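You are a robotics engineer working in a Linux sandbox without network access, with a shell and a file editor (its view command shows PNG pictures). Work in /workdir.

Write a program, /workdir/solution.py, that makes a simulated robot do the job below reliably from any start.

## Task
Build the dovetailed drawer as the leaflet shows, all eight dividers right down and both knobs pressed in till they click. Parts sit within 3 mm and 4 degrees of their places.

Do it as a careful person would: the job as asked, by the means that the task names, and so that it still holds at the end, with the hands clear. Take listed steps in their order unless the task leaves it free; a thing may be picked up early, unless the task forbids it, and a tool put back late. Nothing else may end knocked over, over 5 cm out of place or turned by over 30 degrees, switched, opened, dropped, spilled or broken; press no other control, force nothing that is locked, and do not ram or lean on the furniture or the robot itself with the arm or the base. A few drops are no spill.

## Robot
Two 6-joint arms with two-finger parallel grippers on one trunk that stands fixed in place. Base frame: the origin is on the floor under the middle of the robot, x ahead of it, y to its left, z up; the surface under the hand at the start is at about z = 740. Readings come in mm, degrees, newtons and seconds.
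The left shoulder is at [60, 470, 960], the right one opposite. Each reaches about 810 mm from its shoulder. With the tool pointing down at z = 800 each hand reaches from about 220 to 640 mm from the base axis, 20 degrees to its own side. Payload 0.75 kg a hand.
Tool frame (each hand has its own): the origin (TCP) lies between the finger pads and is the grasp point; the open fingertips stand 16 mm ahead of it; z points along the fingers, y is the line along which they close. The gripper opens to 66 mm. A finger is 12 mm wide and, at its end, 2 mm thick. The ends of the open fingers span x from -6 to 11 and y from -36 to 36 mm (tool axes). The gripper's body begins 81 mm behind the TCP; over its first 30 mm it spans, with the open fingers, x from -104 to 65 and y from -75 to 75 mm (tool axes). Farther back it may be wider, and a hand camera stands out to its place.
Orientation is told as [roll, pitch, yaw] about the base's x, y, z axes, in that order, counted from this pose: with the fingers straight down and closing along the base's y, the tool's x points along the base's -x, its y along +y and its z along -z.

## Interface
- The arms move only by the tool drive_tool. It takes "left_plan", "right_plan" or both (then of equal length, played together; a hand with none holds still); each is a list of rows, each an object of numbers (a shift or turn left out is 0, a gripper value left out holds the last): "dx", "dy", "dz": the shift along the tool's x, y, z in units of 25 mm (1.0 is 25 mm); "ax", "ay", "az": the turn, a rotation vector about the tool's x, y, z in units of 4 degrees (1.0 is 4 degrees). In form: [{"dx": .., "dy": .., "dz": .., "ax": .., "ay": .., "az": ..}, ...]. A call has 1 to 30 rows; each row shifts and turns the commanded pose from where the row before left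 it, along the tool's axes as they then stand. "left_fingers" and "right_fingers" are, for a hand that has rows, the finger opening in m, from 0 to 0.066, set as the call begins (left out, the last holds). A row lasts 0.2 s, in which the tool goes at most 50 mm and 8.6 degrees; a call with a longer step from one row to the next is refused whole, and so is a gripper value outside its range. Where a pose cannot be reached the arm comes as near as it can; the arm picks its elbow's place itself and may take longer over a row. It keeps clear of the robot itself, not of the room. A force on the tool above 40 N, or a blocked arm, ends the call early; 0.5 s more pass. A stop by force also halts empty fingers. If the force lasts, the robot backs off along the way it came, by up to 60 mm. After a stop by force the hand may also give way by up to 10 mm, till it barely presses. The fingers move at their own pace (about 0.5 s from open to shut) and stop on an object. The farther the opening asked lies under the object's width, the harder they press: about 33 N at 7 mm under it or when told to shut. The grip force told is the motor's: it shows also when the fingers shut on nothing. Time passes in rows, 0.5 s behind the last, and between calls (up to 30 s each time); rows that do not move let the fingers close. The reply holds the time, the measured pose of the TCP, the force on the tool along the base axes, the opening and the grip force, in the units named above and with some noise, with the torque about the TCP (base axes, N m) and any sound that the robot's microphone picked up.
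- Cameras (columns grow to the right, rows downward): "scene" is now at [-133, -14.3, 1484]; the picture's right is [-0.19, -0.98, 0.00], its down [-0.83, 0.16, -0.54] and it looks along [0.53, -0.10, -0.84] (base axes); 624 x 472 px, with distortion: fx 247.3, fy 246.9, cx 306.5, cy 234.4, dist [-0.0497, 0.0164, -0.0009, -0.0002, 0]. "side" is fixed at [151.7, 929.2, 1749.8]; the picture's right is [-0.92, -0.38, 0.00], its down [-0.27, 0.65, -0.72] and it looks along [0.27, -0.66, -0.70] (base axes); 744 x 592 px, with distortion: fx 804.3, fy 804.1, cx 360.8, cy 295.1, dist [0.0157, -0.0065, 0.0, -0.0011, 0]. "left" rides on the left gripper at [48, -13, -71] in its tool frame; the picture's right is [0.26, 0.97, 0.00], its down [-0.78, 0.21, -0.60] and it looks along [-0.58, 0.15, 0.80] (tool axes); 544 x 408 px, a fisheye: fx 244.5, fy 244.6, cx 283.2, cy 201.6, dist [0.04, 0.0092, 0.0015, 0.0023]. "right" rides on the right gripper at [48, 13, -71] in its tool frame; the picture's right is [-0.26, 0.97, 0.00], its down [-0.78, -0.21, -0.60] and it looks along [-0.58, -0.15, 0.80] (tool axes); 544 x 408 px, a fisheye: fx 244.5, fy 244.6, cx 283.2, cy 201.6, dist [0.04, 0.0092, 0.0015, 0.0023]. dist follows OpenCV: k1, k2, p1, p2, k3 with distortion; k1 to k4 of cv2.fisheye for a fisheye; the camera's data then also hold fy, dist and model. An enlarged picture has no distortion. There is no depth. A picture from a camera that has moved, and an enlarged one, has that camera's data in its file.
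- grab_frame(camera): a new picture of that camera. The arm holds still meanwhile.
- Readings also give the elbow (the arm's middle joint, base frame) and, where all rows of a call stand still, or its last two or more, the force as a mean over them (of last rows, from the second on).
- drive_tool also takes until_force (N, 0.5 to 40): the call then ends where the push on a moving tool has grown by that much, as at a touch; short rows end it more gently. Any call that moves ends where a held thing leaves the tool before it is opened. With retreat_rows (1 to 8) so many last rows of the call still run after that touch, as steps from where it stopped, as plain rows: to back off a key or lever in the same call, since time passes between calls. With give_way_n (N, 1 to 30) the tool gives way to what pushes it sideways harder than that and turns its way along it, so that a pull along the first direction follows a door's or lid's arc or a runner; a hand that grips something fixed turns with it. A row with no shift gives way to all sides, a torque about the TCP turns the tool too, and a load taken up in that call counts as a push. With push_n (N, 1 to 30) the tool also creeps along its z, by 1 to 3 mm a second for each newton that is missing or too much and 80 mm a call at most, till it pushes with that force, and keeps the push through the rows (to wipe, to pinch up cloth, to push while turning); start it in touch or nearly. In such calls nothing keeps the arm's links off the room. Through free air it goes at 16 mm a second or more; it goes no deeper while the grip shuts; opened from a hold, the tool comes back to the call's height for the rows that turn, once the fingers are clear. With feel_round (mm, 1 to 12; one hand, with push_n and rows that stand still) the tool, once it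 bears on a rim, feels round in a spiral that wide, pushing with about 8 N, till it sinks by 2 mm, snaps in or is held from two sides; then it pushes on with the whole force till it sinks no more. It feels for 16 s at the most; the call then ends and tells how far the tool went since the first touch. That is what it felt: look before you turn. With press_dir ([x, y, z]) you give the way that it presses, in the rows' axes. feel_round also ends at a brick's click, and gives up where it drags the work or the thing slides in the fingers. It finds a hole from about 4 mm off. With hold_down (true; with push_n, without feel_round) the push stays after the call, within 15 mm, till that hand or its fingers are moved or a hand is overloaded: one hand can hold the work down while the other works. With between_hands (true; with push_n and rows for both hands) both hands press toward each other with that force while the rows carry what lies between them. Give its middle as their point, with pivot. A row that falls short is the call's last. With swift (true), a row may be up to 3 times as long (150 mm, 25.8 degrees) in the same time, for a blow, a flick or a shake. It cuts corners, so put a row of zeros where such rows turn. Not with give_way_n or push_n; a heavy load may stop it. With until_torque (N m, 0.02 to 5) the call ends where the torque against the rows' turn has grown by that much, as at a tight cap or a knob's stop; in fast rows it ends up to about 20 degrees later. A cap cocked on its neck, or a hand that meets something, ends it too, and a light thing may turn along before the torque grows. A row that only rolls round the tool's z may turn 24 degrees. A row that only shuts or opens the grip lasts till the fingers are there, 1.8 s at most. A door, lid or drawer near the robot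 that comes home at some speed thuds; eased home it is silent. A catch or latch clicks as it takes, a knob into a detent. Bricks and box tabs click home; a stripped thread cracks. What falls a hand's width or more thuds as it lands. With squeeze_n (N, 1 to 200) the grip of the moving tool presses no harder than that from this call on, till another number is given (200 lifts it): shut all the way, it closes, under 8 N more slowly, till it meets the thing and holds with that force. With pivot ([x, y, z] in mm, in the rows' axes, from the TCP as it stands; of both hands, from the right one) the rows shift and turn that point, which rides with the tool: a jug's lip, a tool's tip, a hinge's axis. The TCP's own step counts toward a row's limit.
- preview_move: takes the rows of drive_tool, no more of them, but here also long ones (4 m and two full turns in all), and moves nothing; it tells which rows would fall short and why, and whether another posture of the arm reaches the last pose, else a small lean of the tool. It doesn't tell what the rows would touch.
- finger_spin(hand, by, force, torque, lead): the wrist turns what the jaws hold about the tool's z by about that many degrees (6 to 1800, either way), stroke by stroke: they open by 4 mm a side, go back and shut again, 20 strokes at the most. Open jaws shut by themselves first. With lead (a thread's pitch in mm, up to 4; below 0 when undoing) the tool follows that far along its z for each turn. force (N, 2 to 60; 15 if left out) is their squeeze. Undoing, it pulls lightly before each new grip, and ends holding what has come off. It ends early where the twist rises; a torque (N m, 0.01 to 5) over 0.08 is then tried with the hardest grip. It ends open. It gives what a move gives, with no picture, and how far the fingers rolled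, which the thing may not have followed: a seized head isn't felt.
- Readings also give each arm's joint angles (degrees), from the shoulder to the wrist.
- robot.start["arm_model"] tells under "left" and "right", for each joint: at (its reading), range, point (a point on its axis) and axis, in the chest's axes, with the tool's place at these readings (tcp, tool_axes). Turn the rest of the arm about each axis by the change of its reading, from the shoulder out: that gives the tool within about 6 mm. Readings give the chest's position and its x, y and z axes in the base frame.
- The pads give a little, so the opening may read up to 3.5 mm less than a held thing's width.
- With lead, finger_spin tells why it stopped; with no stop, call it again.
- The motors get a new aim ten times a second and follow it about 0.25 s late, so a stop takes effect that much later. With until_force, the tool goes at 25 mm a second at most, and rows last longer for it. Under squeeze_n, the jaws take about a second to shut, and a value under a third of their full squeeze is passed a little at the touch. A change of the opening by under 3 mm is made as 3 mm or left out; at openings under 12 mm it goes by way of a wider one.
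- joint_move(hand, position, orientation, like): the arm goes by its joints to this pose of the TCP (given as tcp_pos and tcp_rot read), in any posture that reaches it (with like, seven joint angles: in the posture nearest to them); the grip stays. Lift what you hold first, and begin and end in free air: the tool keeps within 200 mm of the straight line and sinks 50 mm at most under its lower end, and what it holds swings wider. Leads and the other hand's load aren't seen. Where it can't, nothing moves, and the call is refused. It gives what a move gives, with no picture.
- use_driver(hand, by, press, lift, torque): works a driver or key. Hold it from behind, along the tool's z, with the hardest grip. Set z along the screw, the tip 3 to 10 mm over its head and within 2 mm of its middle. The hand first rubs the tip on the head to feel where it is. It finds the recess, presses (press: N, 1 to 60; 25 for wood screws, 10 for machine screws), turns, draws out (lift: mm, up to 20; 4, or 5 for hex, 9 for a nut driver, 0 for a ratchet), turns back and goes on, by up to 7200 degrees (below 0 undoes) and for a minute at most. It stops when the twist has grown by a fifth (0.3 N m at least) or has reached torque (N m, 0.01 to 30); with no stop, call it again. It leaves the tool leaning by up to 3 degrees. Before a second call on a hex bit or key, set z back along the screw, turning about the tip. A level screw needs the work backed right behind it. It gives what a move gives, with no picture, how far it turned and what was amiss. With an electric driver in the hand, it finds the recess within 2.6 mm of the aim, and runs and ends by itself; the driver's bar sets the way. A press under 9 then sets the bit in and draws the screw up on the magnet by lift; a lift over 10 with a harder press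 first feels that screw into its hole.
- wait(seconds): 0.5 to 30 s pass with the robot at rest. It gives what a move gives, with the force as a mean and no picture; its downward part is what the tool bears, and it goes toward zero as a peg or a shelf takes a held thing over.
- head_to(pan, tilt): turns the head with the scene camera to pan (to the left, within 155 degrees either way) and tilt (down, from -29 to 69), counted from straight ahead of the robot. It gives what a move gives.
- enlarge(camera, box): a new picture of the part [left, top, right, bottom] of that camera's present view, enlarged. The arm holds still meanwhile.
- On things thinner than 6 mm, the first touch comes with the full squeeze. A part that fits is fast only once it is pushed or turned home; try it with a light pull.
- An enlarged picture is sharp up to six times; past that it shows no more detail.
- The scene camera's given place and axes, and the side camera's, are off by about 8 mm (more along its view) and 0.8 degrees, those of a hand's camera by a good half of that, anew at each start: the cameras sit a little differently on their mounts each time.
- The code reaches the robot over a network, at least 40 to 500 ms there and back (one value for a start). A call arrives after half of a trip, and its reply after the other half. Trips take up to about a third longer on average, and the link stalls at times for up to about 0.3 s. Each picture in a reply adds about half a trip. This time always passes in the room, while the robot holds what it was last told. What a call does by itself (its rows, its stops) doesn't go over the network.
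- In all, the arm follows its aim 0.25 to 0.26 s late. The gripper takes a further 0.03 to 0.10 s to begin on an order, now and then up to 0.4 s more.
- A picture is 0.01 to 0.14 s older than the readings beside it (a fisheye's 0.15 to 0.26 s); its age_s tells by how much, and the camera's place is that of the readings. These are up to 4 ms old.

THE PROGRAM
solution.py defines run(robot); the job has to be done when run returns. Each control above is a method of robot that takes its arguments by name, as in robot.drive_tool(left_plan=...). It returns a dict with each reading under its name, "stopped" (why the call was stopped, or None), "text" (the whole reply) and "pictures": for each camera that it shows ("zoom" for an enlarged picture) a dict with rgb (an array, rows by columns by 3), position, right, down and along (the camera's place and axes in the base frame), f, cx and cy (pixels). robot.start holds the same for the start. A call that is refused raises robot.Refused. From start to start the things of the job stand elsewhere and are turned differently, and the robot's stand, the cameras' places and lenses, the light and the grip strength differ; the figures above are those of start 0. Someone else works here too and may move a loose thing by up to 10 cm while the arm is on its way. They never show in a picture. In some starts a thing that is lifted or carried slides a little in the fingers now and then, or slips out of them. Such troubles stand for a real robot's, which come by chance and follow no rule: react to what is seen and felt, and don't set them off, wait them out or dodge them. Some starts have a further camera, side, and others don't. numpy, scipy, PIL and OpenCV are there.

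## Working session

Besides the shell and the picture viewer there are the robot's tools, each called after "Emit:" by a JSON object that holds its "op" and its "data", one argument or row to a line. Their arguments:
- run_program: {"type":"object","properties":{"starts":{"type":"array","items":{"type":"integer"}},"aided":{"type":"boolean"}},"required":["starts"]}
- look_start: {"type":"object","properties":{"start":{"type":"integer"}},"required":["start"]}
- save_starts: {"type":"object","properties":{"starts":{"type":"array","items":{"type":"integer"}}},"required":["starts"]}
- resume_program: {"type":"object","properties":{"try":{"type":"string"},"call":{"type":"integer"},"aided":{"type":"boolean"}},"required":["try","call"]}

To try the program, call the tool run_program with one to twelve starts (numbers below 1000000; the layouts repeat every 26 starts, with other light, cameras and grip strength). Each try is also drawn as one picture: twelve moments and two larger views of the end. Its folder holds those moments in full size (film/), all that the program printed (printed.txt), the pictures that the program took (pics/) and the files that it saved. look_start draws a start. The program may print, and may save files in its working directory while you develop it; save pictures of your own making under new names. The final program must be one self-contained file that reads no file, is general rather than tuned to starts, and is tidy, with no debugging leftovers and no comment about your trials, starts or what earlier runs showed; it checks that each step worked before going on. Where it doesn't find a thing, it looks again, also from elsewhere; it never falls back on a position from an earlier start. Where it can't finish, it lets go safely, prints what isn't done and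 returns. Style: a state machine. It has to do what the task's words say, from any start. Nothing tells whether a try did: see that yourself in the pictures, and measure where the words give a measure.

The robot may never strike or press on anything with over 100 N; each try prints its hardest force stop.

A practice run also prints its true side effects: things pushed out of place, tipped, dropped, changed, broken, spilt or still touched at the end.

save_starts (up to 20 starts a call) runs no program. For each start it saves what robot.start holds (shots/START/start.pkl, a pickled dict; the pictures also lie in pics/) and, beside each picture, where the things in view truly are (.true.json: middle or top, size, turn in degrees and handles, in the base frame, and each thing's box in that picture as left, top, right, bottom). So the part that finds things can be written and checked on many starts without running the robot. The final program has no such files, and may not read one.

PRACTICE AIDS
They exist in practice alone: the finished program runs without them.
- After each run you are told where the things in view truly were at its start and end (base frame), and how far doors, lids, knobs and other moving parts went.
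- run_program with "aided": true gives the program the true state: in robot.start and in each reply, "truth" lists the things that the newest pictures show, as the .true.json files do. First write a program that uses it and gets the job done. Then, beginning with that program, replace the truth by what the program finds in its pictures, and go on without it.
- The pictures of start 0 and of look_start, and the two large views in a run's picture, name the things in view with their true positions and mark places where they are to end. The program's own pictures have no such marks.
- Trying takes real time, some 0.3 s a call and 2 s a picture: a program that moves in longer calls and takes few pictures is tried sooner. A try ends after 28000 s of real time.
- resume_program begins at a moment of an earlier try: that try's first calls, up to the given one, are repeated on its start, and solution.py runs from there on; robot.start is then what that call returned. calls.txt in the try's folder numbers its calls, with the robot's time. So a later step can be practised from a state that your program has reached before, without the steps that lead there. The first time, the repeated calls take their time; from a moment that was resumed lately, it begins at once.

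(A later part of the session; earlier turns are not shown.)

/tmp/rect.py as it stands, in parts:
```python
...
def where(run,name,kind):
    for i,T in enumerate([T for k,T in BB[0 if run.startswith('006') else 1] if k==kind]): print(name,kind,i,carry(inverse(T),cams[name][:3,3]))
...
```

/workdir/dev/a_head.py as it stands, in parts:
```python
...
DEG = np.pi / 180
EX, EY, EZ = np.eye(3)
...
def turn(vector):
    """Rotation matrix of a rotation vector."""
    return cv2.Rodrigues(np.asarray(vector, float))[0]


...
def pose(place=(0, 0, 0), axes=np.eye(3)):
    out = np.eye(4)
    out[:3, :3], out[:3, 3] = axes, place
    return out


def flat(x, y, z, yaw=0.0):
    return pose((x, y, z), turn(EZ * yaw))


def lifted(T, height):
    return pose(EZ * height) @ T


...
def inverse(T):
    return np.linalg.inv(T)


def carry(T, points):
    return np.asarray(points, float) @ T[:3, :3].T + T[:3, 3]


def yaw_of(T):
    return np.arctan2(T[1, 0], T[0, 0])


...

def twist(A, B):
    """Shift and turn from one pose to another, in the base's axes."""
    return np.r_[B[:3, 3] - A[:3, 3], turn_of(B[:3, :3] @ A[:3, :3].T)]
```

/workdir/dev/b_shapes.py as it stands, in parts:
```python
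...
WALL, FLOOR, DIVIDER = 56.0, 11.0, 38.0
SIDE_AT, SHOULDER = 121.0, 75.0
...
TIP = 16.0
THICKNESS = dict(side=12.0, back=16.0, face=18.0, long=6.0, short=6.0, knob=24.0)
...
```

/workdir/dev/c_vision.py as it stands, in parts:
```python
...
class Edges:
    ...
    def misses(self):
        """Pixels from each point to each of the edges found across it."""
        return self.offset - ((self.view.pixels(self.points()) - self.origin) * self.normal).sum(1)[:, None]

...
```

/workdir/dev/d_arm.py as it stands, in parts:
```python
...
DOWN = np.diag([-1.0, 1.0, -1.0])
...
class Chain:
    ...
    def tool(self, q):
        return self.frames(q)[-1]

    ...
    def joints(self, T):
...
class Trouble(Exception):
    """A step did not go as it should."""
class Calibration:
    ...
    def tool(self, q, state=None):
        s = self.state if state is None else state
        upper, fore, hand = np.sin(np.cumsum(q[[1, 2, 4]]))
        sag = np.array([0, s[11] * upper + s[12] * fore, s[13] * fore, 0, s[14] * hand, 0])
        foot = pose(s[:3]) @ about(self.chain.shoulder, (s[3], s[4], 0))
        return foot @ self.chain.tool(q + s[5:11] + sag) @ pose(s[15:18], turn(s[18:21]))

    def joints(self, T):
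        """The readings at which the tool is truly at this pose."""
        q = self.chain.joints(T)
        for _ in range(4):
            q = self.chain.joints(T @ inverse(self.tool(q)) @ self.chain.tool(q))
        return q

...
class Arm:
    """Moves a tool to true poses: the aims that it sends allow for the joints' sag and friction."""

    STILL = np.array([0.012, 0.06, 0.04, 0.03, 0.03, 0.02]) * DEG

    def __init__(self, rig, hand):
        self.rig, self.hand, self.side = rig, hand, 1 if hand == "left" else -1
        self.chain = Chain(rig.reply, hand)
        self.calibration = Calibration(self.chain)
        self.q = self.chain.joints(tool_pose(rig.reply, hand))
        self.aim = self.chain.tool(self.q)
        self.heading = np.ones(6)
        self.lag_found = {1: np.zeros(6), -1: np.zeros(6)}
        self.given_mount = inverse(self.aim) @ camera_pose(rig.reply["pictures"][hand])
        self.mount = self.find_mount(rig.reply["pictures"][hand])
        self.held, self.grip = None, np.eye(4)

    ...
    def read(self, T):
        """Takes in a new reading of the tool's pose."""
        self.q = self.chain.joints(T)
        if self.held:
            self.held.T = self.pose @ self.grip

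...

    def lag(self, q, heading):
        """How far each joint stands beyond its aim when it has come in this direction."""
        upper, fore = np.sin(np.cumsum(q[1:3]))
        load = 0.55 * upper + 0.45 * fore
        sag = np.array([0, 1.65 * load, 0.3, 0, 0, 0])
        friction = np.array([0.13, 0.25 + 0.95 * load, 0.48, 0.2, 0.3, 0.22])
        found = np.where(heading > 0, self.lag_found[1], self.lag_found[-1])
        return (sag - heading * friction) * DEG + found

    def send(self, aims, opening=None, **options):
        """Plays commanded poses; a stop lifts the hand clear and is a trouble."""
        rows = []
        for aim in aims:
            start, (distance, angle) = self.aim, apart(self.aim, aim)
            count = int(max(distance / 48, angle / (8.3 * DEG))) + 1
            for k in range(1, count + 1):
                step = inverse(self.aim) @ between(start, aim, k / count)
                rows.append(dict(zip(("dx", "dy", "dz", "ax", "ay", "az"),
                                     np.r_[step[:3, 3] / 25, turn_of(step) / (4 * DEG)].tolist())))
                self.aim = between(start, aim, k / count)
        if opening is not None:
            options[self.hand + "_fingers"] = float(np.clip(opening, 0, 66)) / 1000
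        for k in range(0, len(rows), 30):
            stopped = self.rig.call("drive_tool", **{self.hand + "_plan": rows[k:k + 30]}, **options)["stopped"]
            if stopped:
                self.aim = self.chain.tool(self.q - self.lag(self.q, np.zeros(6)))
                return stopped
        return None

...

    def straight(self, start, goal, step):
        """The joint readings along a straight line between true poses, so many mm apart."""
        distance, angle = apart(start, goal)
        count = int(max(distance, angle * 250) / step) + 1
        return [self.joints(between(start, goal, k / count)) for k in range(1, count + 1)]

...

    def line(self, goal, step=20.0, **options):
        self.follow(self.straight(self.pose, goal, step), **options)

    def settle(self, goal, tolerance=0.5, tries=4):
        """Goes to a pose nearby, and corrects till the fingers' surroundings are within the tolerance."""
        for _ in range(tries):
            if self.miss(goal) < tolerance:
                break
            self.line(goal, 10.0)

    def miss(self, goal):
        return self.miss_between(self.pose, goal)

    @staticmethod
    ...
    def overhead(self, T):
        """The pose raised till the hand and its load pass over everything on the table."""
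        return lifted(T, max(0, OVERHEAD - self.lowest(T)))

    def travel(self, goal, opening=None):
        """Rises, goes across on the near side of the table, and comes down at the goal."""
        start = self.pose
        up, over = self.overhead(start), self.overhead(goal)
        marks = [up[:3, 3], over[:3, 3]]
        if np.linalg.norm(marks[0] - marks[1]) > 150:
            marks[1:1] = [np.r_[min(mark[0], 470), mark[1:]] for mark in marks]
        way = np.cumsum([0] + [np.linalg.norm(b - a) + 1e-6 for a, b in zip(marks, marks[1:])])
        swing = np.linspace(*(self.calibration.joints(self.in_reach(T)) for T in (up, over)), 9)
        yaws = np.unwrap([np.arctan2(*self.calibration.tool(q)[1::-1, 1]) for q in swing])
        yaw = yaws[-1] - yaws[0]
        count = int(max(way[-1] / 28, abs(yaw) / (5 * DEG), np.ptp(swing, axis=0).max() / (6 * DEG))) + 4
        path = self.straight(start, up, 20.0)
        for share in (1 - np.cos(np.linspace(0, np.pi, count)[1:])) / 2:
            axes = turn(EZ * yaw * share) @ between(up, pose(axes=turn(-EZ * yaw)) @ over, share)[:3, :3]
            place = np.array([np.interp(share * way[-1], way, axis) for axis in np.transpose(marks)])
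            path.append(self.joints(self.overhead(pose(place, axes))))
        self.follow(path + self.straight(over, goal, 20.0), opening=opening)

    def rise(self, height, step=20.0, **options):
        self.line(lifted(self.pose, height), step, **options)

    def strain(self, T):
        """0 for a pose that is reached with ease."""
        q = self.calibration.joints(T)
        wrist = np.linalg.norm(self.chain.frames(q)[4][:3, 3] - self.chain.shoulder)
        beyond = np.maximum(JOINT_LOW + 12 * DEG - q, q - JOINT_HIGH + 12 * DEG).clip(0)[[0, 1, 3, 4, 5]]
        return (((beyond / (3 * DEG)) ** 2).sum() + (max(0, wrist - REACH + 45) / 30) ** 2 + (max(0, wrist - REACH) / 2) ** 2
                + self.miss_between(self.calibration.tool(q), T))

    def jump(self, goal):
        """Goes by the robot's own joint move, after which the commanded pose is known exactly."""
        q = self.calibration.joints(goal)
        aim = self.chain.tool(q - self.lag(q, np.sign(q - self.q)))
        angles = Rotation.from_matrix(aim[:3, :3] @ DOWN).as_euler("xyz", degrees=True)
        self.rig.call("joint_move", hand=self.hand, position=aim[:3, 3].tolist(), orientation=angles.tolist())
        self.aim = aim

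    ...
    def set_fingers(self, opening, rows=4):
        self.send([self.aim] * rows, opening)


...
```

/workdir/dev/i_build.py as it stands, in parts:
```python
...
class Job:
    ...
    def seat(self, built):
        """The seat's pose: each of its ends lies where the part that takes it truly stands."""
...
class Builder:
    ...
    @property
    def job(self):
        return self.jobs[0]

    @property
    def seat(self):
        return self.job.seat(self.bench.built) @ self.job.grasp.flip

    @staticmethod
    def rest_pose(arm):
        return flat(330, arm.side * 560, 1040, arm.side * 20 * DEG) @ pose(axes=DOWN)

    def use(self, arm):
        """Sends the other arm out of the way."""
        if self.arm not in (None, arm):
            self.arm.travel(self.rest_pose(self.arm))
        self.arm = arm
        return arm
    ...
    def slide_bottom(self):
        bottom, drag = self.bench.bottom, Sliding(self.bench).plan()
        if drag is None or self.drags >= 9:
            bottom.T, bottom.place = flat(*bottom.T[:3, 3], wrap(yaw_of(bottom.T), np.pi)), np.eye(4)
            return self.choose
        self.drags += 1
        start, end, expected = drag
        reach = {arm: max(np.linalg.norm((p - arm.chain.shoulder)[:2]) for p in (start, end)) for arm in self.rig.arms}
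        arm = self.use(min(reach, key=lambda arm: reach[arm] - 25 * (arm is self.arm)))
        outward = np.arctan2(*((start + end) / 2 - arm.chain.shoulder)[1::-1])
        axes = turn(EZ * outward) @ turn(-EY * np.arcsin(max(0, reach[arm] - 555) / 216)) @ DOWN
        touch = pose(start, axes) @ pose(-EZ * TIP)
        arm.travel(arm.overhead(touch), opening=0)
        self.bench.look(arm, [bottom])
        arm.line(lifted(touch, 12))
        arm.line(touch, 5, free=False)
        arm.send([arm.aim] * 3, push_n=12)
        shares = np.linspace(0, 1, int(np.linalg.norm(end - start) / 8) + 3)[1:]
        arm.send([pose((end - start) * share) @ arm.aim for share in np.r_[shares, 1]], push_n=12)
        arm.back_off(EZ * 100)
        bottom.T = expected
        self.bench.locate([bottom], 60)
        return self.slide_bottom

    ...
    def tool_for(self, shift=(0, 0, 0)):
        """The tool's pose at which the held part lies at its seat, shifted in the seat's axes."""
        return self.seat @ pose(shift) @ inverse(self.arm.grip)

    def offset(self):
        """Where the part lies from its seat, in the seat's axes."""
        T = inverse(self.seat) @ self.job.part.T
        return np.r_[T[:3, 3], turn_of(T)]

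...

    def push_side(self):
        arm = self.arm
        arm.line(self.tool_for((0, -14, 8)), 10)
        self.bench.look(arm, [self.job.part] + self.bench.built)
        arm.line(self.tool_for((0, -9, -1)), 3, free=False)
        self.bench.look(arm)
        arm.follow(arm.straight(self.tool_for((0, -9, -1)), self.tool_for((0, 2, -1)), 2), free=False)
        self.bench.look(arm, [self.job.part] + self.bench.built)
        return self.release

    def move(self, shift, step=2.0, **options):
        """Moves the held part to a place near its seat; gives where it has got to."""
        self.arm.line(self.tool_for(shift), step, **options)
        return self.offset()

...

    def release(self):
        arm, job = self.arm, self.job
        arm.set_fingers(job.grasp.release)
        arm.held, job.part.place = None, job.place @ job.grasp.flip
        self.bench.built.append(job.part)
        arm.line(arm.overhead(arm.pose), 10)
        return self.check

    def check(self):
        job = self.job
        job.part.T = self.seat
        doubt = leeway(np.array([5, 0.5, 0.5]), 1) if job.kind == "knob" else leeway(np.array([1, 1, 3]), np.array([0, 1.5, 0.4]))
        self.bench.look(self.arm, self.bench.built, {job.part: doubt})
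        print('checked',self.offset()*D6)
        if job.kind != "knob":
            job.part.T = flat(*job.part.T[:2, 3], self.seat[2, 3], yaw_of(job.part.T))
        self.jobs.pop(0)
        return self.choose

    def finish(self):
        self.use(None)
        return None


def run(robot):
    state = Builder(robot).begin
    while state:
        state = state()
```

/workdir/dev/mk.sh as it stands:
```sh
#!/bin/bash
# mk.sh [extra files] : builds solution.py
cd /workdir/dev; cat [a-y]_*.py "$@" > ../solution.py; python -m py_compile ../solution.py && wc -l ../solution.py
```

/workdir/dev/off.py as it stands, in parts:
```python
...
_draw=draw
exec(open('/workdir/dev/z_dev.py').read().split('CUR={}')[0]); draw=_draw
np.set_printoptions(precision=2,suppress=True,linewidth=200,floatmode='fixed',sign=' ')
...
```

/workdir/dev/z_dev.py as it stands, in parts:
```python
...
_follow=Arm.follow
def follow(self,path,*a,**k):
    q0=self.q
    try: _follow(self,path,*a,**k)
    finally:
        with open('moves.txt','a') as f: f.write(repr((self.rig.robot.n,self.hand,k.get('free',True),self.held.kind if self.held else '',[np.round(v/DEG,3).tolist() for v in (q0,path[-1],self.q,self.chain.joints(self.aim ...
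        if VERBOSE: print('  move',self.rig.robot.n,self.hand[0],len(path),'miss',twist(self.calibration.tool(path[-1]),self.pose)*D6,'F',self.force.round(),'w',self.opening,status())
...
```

View /workdir/pics/m.png

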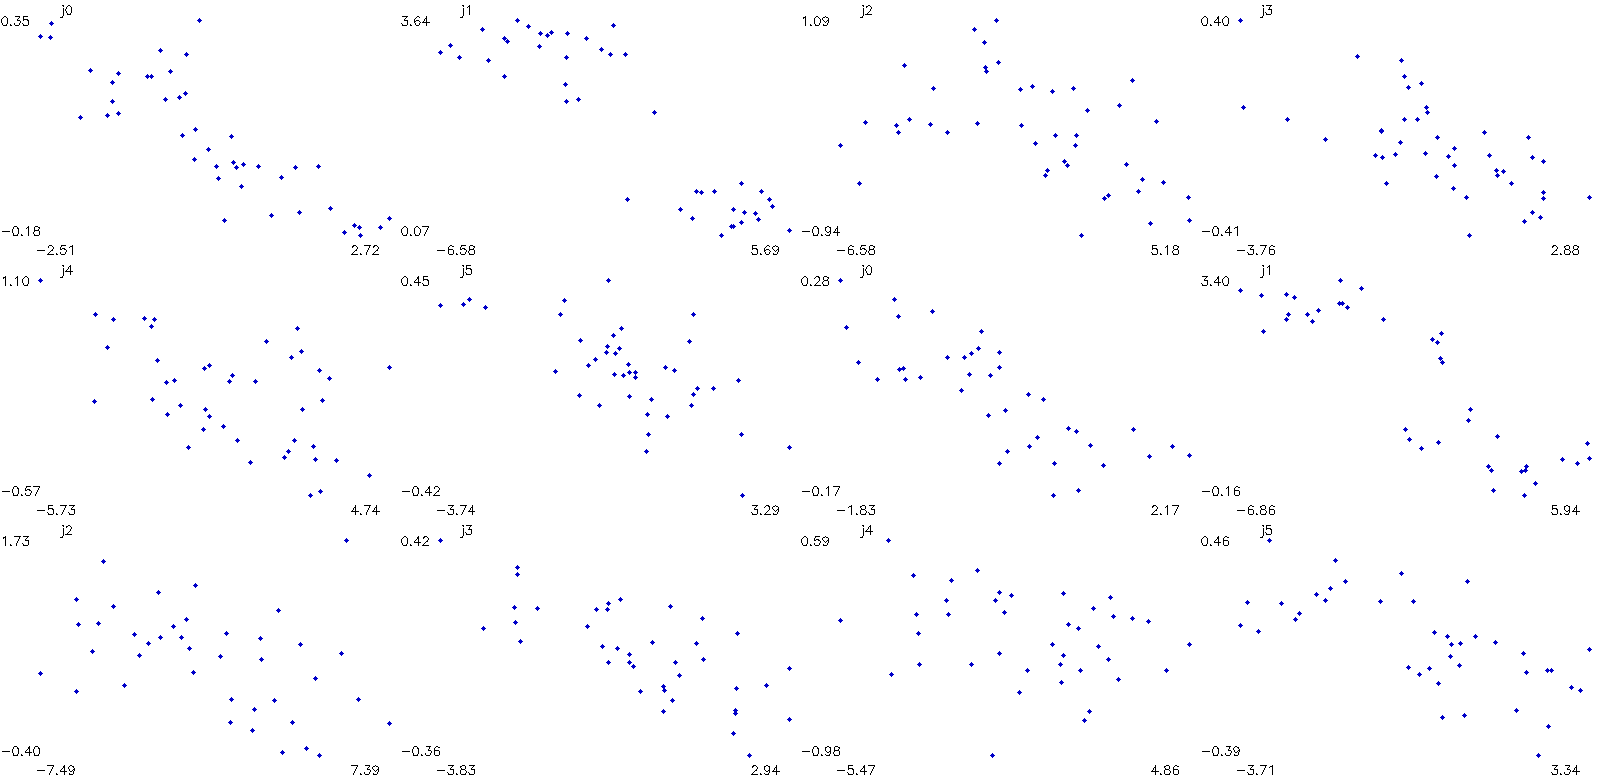

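```bash
cd /workdir; python - <<'E'
s=open('dev/d_arm.py').read()
s=s.replace('''        self.heading = np.ones(6)
        self.lag_found = {1: np.zeros(6), -1: np.zeros(6)}
''','''        self.wanted, self.heading, self.bias = self.q, np.ones(6), np.zeros(6)
''')
a=s.index("    def lag(self"); b=s.index("    def send(self")
s=s[:a]+'''    def aim_for(self, q, heading):
        """The commanded pose that brings the joints to these readings when they come in these directions."""
        upper, fore = np.sin(np.cumsum(q[1:3]))
        load = 0.55 * upper + 0.45 * fore
        sag = np.array([0, 1.9 * load, 0.4, 0, 0, 0])
        friction = np.array([0.12, 0.25 + 1.15 * load, 0.43, 0.13, 0.16, 0.15])
        return nudged(self.chain.tool(q - (sag - heading * friction) * DEG), self.bias)

'''+s[b:]
s=s.replace("self.aim = self.chain.tool(self.q - self.lag(self.q, np.zeros(6)))","self.wanted, self.aim = self.q, self.aim_for(self.q, np.zeros(6))")
a=s.index("    def follow(self"); b=s.index("    def straight(self")
s=s[:a]+'''    def follow(self, path, opening=None, learning=0.3):
        """Goes through these joint readings, one a row. Coming down in free air, it learns by how much it misses."""
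        aims = []
        for q in path:
            moves = np.abs(q - self.wanted) > self.STILL
            self.heading = np.where(moves, np.sign(q - self.wanted), self.heading)
            self.wanted = np.where(moves, q, self.wanted)
            aims.append(self.aim_for(q, self.heading))
        self.wanted = path[-1]
        stopped = self.send(aims + aims[-1:], opening)
        if stopped:
            raise Trouble(f"the {self.hand} arm was stopped: {stopped}")
        if self.heading[1] > 0:
            miss = twist(self.chain.tool(self.q), self.chain.tool(self.wanted))
            self.bias = np.clip(self.bias + learning * miss, -self.MOST_BIAS, self.MOST_BIAS)

'''+s[b:]
a=s.index("    def line(self"); b=s.index("    @staticmethod\n    def miss_between")
s=s[:a]+'''    def line(self, goal, step=20.0, **options):
        self.follow(self.straight(self.calibration.tool(self.wanted), goal, step), **options)

    def home_in(self, via, goal, tolerance, tries=5):
        """Comes to the goal by the same short way again and again, till it ends within the tolerance."""
        for k in range(tries):
            self.follow(self.straight(self.calibration.tool(self.wanted), via, 5) + self.straight(via, goal, 1.5), learning=0)
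            miss = twist(self.pose, goal)
            if np.abs(miss / tolerance).max() < 1 + k / 4:
                break
            self.bias = np.clip(self.bias + 0.7 * miss, -self.MOST_BIAS, self.MOST_BIAS)

'''+s[b:]
s=s.replace('''        q = self.calibration.joints(goal)
        aim = self.chain.tool(q - self.lag(q, np.sign(q - self.q)))
''','''        self.wanted = self.calibration.joints(goal)
        aim = self.aim_for(self.wanted, np.sign(self.wanted - self.q))
''')
s=s.replace("        start = self.pose\n        up, over","        start = self.calibration.tool(self.wanted)\n        up, over")
s=s.replace("0.03, 0.03, 0.02]) * DEG\n","0.03, 0.03, 0.02]) * DEG\n    MOST_BIAS = np.r_[[6.0] * 3, [1.2 * DEG] * 3]\n")
a=s.index("    def rise(self"); b=s.index("    def strain(self")
s=s[:a]+s[b:]
open('dev/d_arm.py','w').write(s)

s=open('dev/a_head.py').read()
s=s.replace('''def twist(A, B):''','''def nudged(T, step):
    """The pose moved by a shift and a turn in the base's axes."""
    return pose(T[:3, 3] + step[:3], turn(step[3:]) @ T[:3, :3])


def twist(A, B):''')
open('dev/a_head.py','w').write(s)

s=open('dev/i_build.py').read()
s=s.replace("free=False","learning=0")
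a=s.index("    def push_side"); b=s.index("    def release")
s=s[:a]+'''    def move(self, shift, step=2.0, learning=0.0):
        """Moves the held part to a place near its seat; gives where it has got to."""
        self.arm.line(self.tool_for(shift), step, learning=learning)
        return self.offset()

    def home_in(self, via, shift, tolerance=0.5):
        self.arm.home_in(self.tool_for(via), self.tool_for(shift), np.r_[tolerance, tolerance, 0.8, [0.35 * DEG] * 3])
        return self.offset()

    def look(self, head=True):
        self.bench.look(self.arm, [self.job.part] + self.bench.built if head else ())
        return self.offset()

    def end_heights(self):
        """How high the part's two ends stand over its seat."""
        half = self.job.part.solid.high[0]
        return carry(inverse(self.seat) @ self.job.part.T, [(-half, 0, 0), (half, 0, 0)])[:, 2]

    def push_side(self):
        self.move((0, -16, 9), 10, 0.3)
        self.look()
        self.home_in((0, -15, 7), (0, -11, 2), 0.7)
        self.move((0, -9, -1.2), 1.5)
        self.move((0, 5, -1.2))
        self.look()
        return self.release

    def slide_board(self):
        self.move((0, -7, WALL + 9), 6, 0.3)
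        self.look()
        self.home_in((0, -7, WALL + 9), (0, -3.5, WALL + 2))
        self.move((0, -1, WALL - 7), 1.5)
        self.look()
        print('ends',self.end_heights())
        if self.end_heights().max() > WALL - 2.5:
            raise Trouble(f"{self.job.name} stands on the rim")
        gap = (inverse(self.seat) @ self.bench.bottom.T)[1, 3] - SHOULDER - self.job.part.solid.high[1]
        print('gap',gap)
        self.move((0, min(0, gap) - 2, -2), 4)
        self.move((0, 2, -2), 1)
        self.look()
        return self.release

    def slide_down(self):
        arm, job, onward = self.arm, self.job, self.onward
        entry = WALL - job.place[2, 3]
        self.move(EZ * (entry + 7) - 8 * onward, 6)
        self.look()
        return self.release

    def start_knob(self):
        self.move((-22, 0, 5), 10, 0.3)
        self.look()
        self.home_in((-21, 0, 2), (-13, 0, 0))
        self.look()
        self.home_in((-21, 0, 2), (-13, 0, 0))
        self.move((0, 0, 0), 1.5)
        self.look()
        return self.release

'''+s[b:]
s=s.replace('''            job.part.T = flat(*job.part.T[:2, 3], self.seat[2, 3], yaw_of(job.part.T))
        self.jobs.pop(0)
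        return self.choose
''','''            job.part.T = flat(*job.part.T[:2, 3], self.seat[2, 3], yaw_of(job.part.T))
        elif self.offset()[0] < -0.7:
            return self.pinch_knob
        self.jobs.pop(0)
        return self.choose

    def pinch_knob(self):
        """One finger goes inside the face and one behind the knob, so that the drawer isn't pushed along."""
        arm, knob = self.arm, self.job.part
        inner, outer = THICKNESS["face"], self.offset()[0] + knob.solid.low[0]
        holds = [self.seat @ pose(((inner + outer) / 2, 0, -6), turn(EX * tilt * DEG) @ turn(EZ * yaw) @ DOWN) @ pose((-2.5, 0, -TIP))
                 for yaw in (np.pi / 2, -np.pi / 2) for tilt in (0, -10, 10, -20, 20)]
        hold = min(holds, key=lambda T: arm.strain(lifted(T, 50)) + 10 * (1 + T[2, 2]))
        arm.travel(arm.overhead(hold), 66)
        self.bench.look(arm, self.bench.built)
        arm.line(hold, 6)
        arm.set_fingers(0, 6)
        print('pinch',arm.opening,self.rig.reply['text'][:600], list(self.rig.reply))
        arm.set_fingers(66)
        arm.line(arm.overhead(hold), 10)
        return self.check
''')
open('dev/i_build.py','w').write(s)
s=open('dev/z_dev.py').read()
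s=s.replace("k.get('free',True)","k.get('learning',.3)>0")
open('dev/z_dev.py','w').write(s)
E
grep -n "miss_between\|\.miss(\|settle\|\.rise" dev/[a-y]_*.py; echo 'STOP=lambda b,s: len(b.jobs)<=9 or b.rig.robot.n>260' > /tmp/x.py; dev/mk.sh z_dev.py /tmp/x.py
```

```text
dev/d_arm.py:224:    def miss_between(A, B):
dev/d_arm.py:266:                + self.miss_between(self.calibration.tool(q), T))
1693 ../solution.py
```

Emit:
{"op": "run_program", "data": {
  "starts": [0]
}}

```text
start 0: the program ran to its end; ended at 355 s after 178 calls; force stops 0; side effects: none; picture: runs/024_start0/film.png
truly, at the start (base frame, mm): oak drawer bottom middle [594.0, -27.0, 745.0], turned -17.0 degrees; dovetailed side middle [572.0, 128.0, 768.0], turned -108.0 degrees; dovetailed side middle [576.0, -176.0, 768.0], turned 85.0 degrees; ash back board middle [518.0, 373.0, 768.0], turned -25.0 degrees; walnut face board middle [606.0, -478.0, 768.0], turned -169.0 degrees; long divider middle [526.0, 263.0, 767.0], turned 0.0 degrees; long divider middle [526.0, 228.0, 767.0], turned 0.0 degrees; long divider middle [525.0, 193.0, 767.0], turned 0.0 degrees; short divider middle [563.0, -266.0, 767.0], turned -2.0 degrees; short divider middle [562.0, -301.0, 767.0], turned -2.0 degrees; short divider middle [561.0, -336.0, 767.0], turned -2.0 degrees; short divider middle [560.0, -371.0, 767.0], turned -2.0 degrees; short divider middle [559.0, -406.0, 767.0], turned -2.0 degrees; turned knob middle [714.0, -283.0, 760.0], turned -72.0 degrees; turned knob middle [732.0, -340.0, 760.0], turned -72.0 degrees; wide grooved holder middle [561.0, -336.0, 749.0], turned -92.0 degrees
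truly, at the end (base frame, mm): oak drawer bottom middle [373.0, -16.0, 745.0], turned -1.0 degrees; dovetailed side middle [252.0, -14.0, 768.0], turned -1.0 degrees; dovetailed side middle [495.0, -17.0, 768.0], turned 179.0 degrees; ash back board middle [375.0, 68.0, 768.0], turned 179.0 degrees; walnut face board middle [373.0, -101.0, 768.0], turned -1.0 degrees; long divider middle [526.0, 263.0, 767.0], turned 0.0 degrees; long divider middle [526.0, 228.0, 767.0], turned 0.0 degrees; long divider middle [525.0, 193.0, 767.0], turned 0.0 degrees; short divider middle [563.0, -266.0, 767.0], turned -2.0 degrees; short divider middle [562.0, -301.0, 767.0], turned -2.0 degrees; short divider middle [561.0, -336.0, 767.0], turned -2.0 degrees; short divider middle [560.0, -371.0, 767.0], turned -2.0 degrees; short divider middle [559.0, -406.0, 767.0], turned -2.0 degrees; turned knob middle [432.0, -118.0, 768.0], turned -1.0 degrees; turned knob middle [732.0, -340.0, 760.0], turned -73.0 degrees; wide grooved holder middle [561.0, -336.0, 749.0], turned -92.0 degrees
w 22.4  off [-12.8  -0.0   0.0  -0.1  -0.0   0.2]
  move 163 r 9 miss [ 0.0 -1.4 -0.8 -0.0 -0.1  0.2] F [-9.0 -6.0  3.0] w 22.4  off [-1.5  0.0 -0.8 -0.1  0.0  0.2]
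  look 163 corr [-0.3 -0.0  0.2  0.0 -0.1 -0.0] sup 0.69 0.82 part 0.74/126 grip [ 0.0 -0.0 -0.1 -0.0  0.1  0.0]  off [-1.6 -0.1 -0.5 -0.2  0.1  0.1] 4s
[165] release knob 1 t=326 real=288
  move 167 r 6 miss [ 0.3 -0.6 -1.9 -0.2 -0.1 -0.2] F [-3.0 -1.0 -8.0] w 46.4 
[167] check knob 1 t=331 real=291
  look 167 corr [-0.6 -0.1  0.4  0.0 -0.1  0.1] sup 0.79 0.82 part 0.78/128  3s
checked [-1.9 -0.2 -0.6 -0.0 -0.3 -0.0]
[169] pinch_knob knob 1 t=331 real=294
  move 170 r 23 miss [ 0.1 -0.2 -0.2  0.3 -0.1  0.0] F [14.0 12.0 -3.0] w 65.9 
  look 170 corr [-0.3 -1.1  0.8  0.1 -0.2 -0.0] sup 0.76 0.82 part 0.73/93  3s
  move 173 r 10 miss [-1.6  0.6  1.2  0.4 -0.1  0.1] F [ 1.0  2.0  3.0] w 65.9 
   SOUND 174 heard snap
pinch 43.2 t: 350.0
left_tcp_pos: [329.0, 564.8, 1042.6]
left_tcp_rot: [-1.1, -0.5, 17.6]
left_contact_force: [0.1, 0.4, -0.5]
left_mean force: [-0.21, -0.03, -0.1]
left_ft_torque: [-0.01, -0.04, -0.02]
left_width: 37.8
left_finger_force: 0.0
left_joint angles: [-20.2, -14.1, 0.0, 108.5, 1.1, 85.2, -2.7]
left_elbow: [46.0, 464.9, 1264.9]
right_tcp_pos: [425.2, -116.6, 782.3]
right_tcp_rot: [-3.5, -3.8, 177.9]
right_contact_force: [-6.2, -4.8, 4.6]
right_mean force: [-6.47, -5.45, 4.02]
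right_ft_torque: [0.22, -0.29, 0.0]
right_width: 43.2
right_finger_force: 32.3
right_joint angles: [42.0, 43.9, 0.0, 76. ['stopped', 'text', 't', 'left_tcp_pos', 'left_tcp_rot', 'left_contact_force', 'left_mean force', 'left_ft_torque', 'left_width', 'left_finger_force', 'left_joint angles', 'left_elbow', 'right_tcp_pos', 'right_tcp_rot', 'right_contact_force', 'right_mean force', 'right_ft_torque', 'right_width', 'right_finger_force', 'right_joint angles', 'right_elbow', "right joints allow a turn about the tool's z of", 'chest position', 'chest axes', 'head pan, tilt', 'heard', 'pictures']
  move 176 r 6 miss [-0.3 -1.5 -0.5 -0.1 -0.0  0.1] F [-2.0 -1.0 -6.0] w 65.9 
[176] check knob 1 t=354 real=307
  look 176 corr [-0.5 -0.6  0.4  0.0 -0.0  0.0] sup 0.76 0.82 part 0.76/92  3s
checked [-0.2 -0.1 -0.3 -0.0 -0.1 -0.1]
END real 310 [('side', array([ 2.8,  0.1,  0.0,  0.0,  0.0,  0.0])), ('side', array([ 2.1,  0.4,  0.0,  0.0,  0.0,  0.0])), ('back', array([ 2.8,  0.6,  0.0,  0.0,  0.0, -0.0])), ('face', array([ 2.6, -1.0,  0.0,  0.0,  0.0, -0.1])), ('knob', array([ 2.7, -1.4, -0.3,  0.1, -0.0, -0.2]))]
```

```bash
cd /workdir; ls; ls dev; wc -l dev/*.py
```

```text
__pycache__
dev
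pics
runs
shots
solution.py
start0
a_head.py
b_shapes.py
c_vision.py
d_arm.py
e_find.py
f_bench.py
g_drag.py
h_grasp.py
i_build.py
mk.sh
mont.py
off.py
old
pr.sh
rs.sh
z_dev.py
z_exp.py
   87 dev/a_head.py
  196 dev/b_shapes.py
  320 dev/c_vision.py
  301 dev/d_arm.py
  143 dev/e_find.py
  150 dev/f_bench.py
   88 dev/g_drag.py
   62 dev/h_grasp.py
  261 dev/i_build.py
    9 dev/mont.py
   76 dev/off.py
   84 dev/z_dev.py
   33 dev/z_exp.py
 1810 total
```

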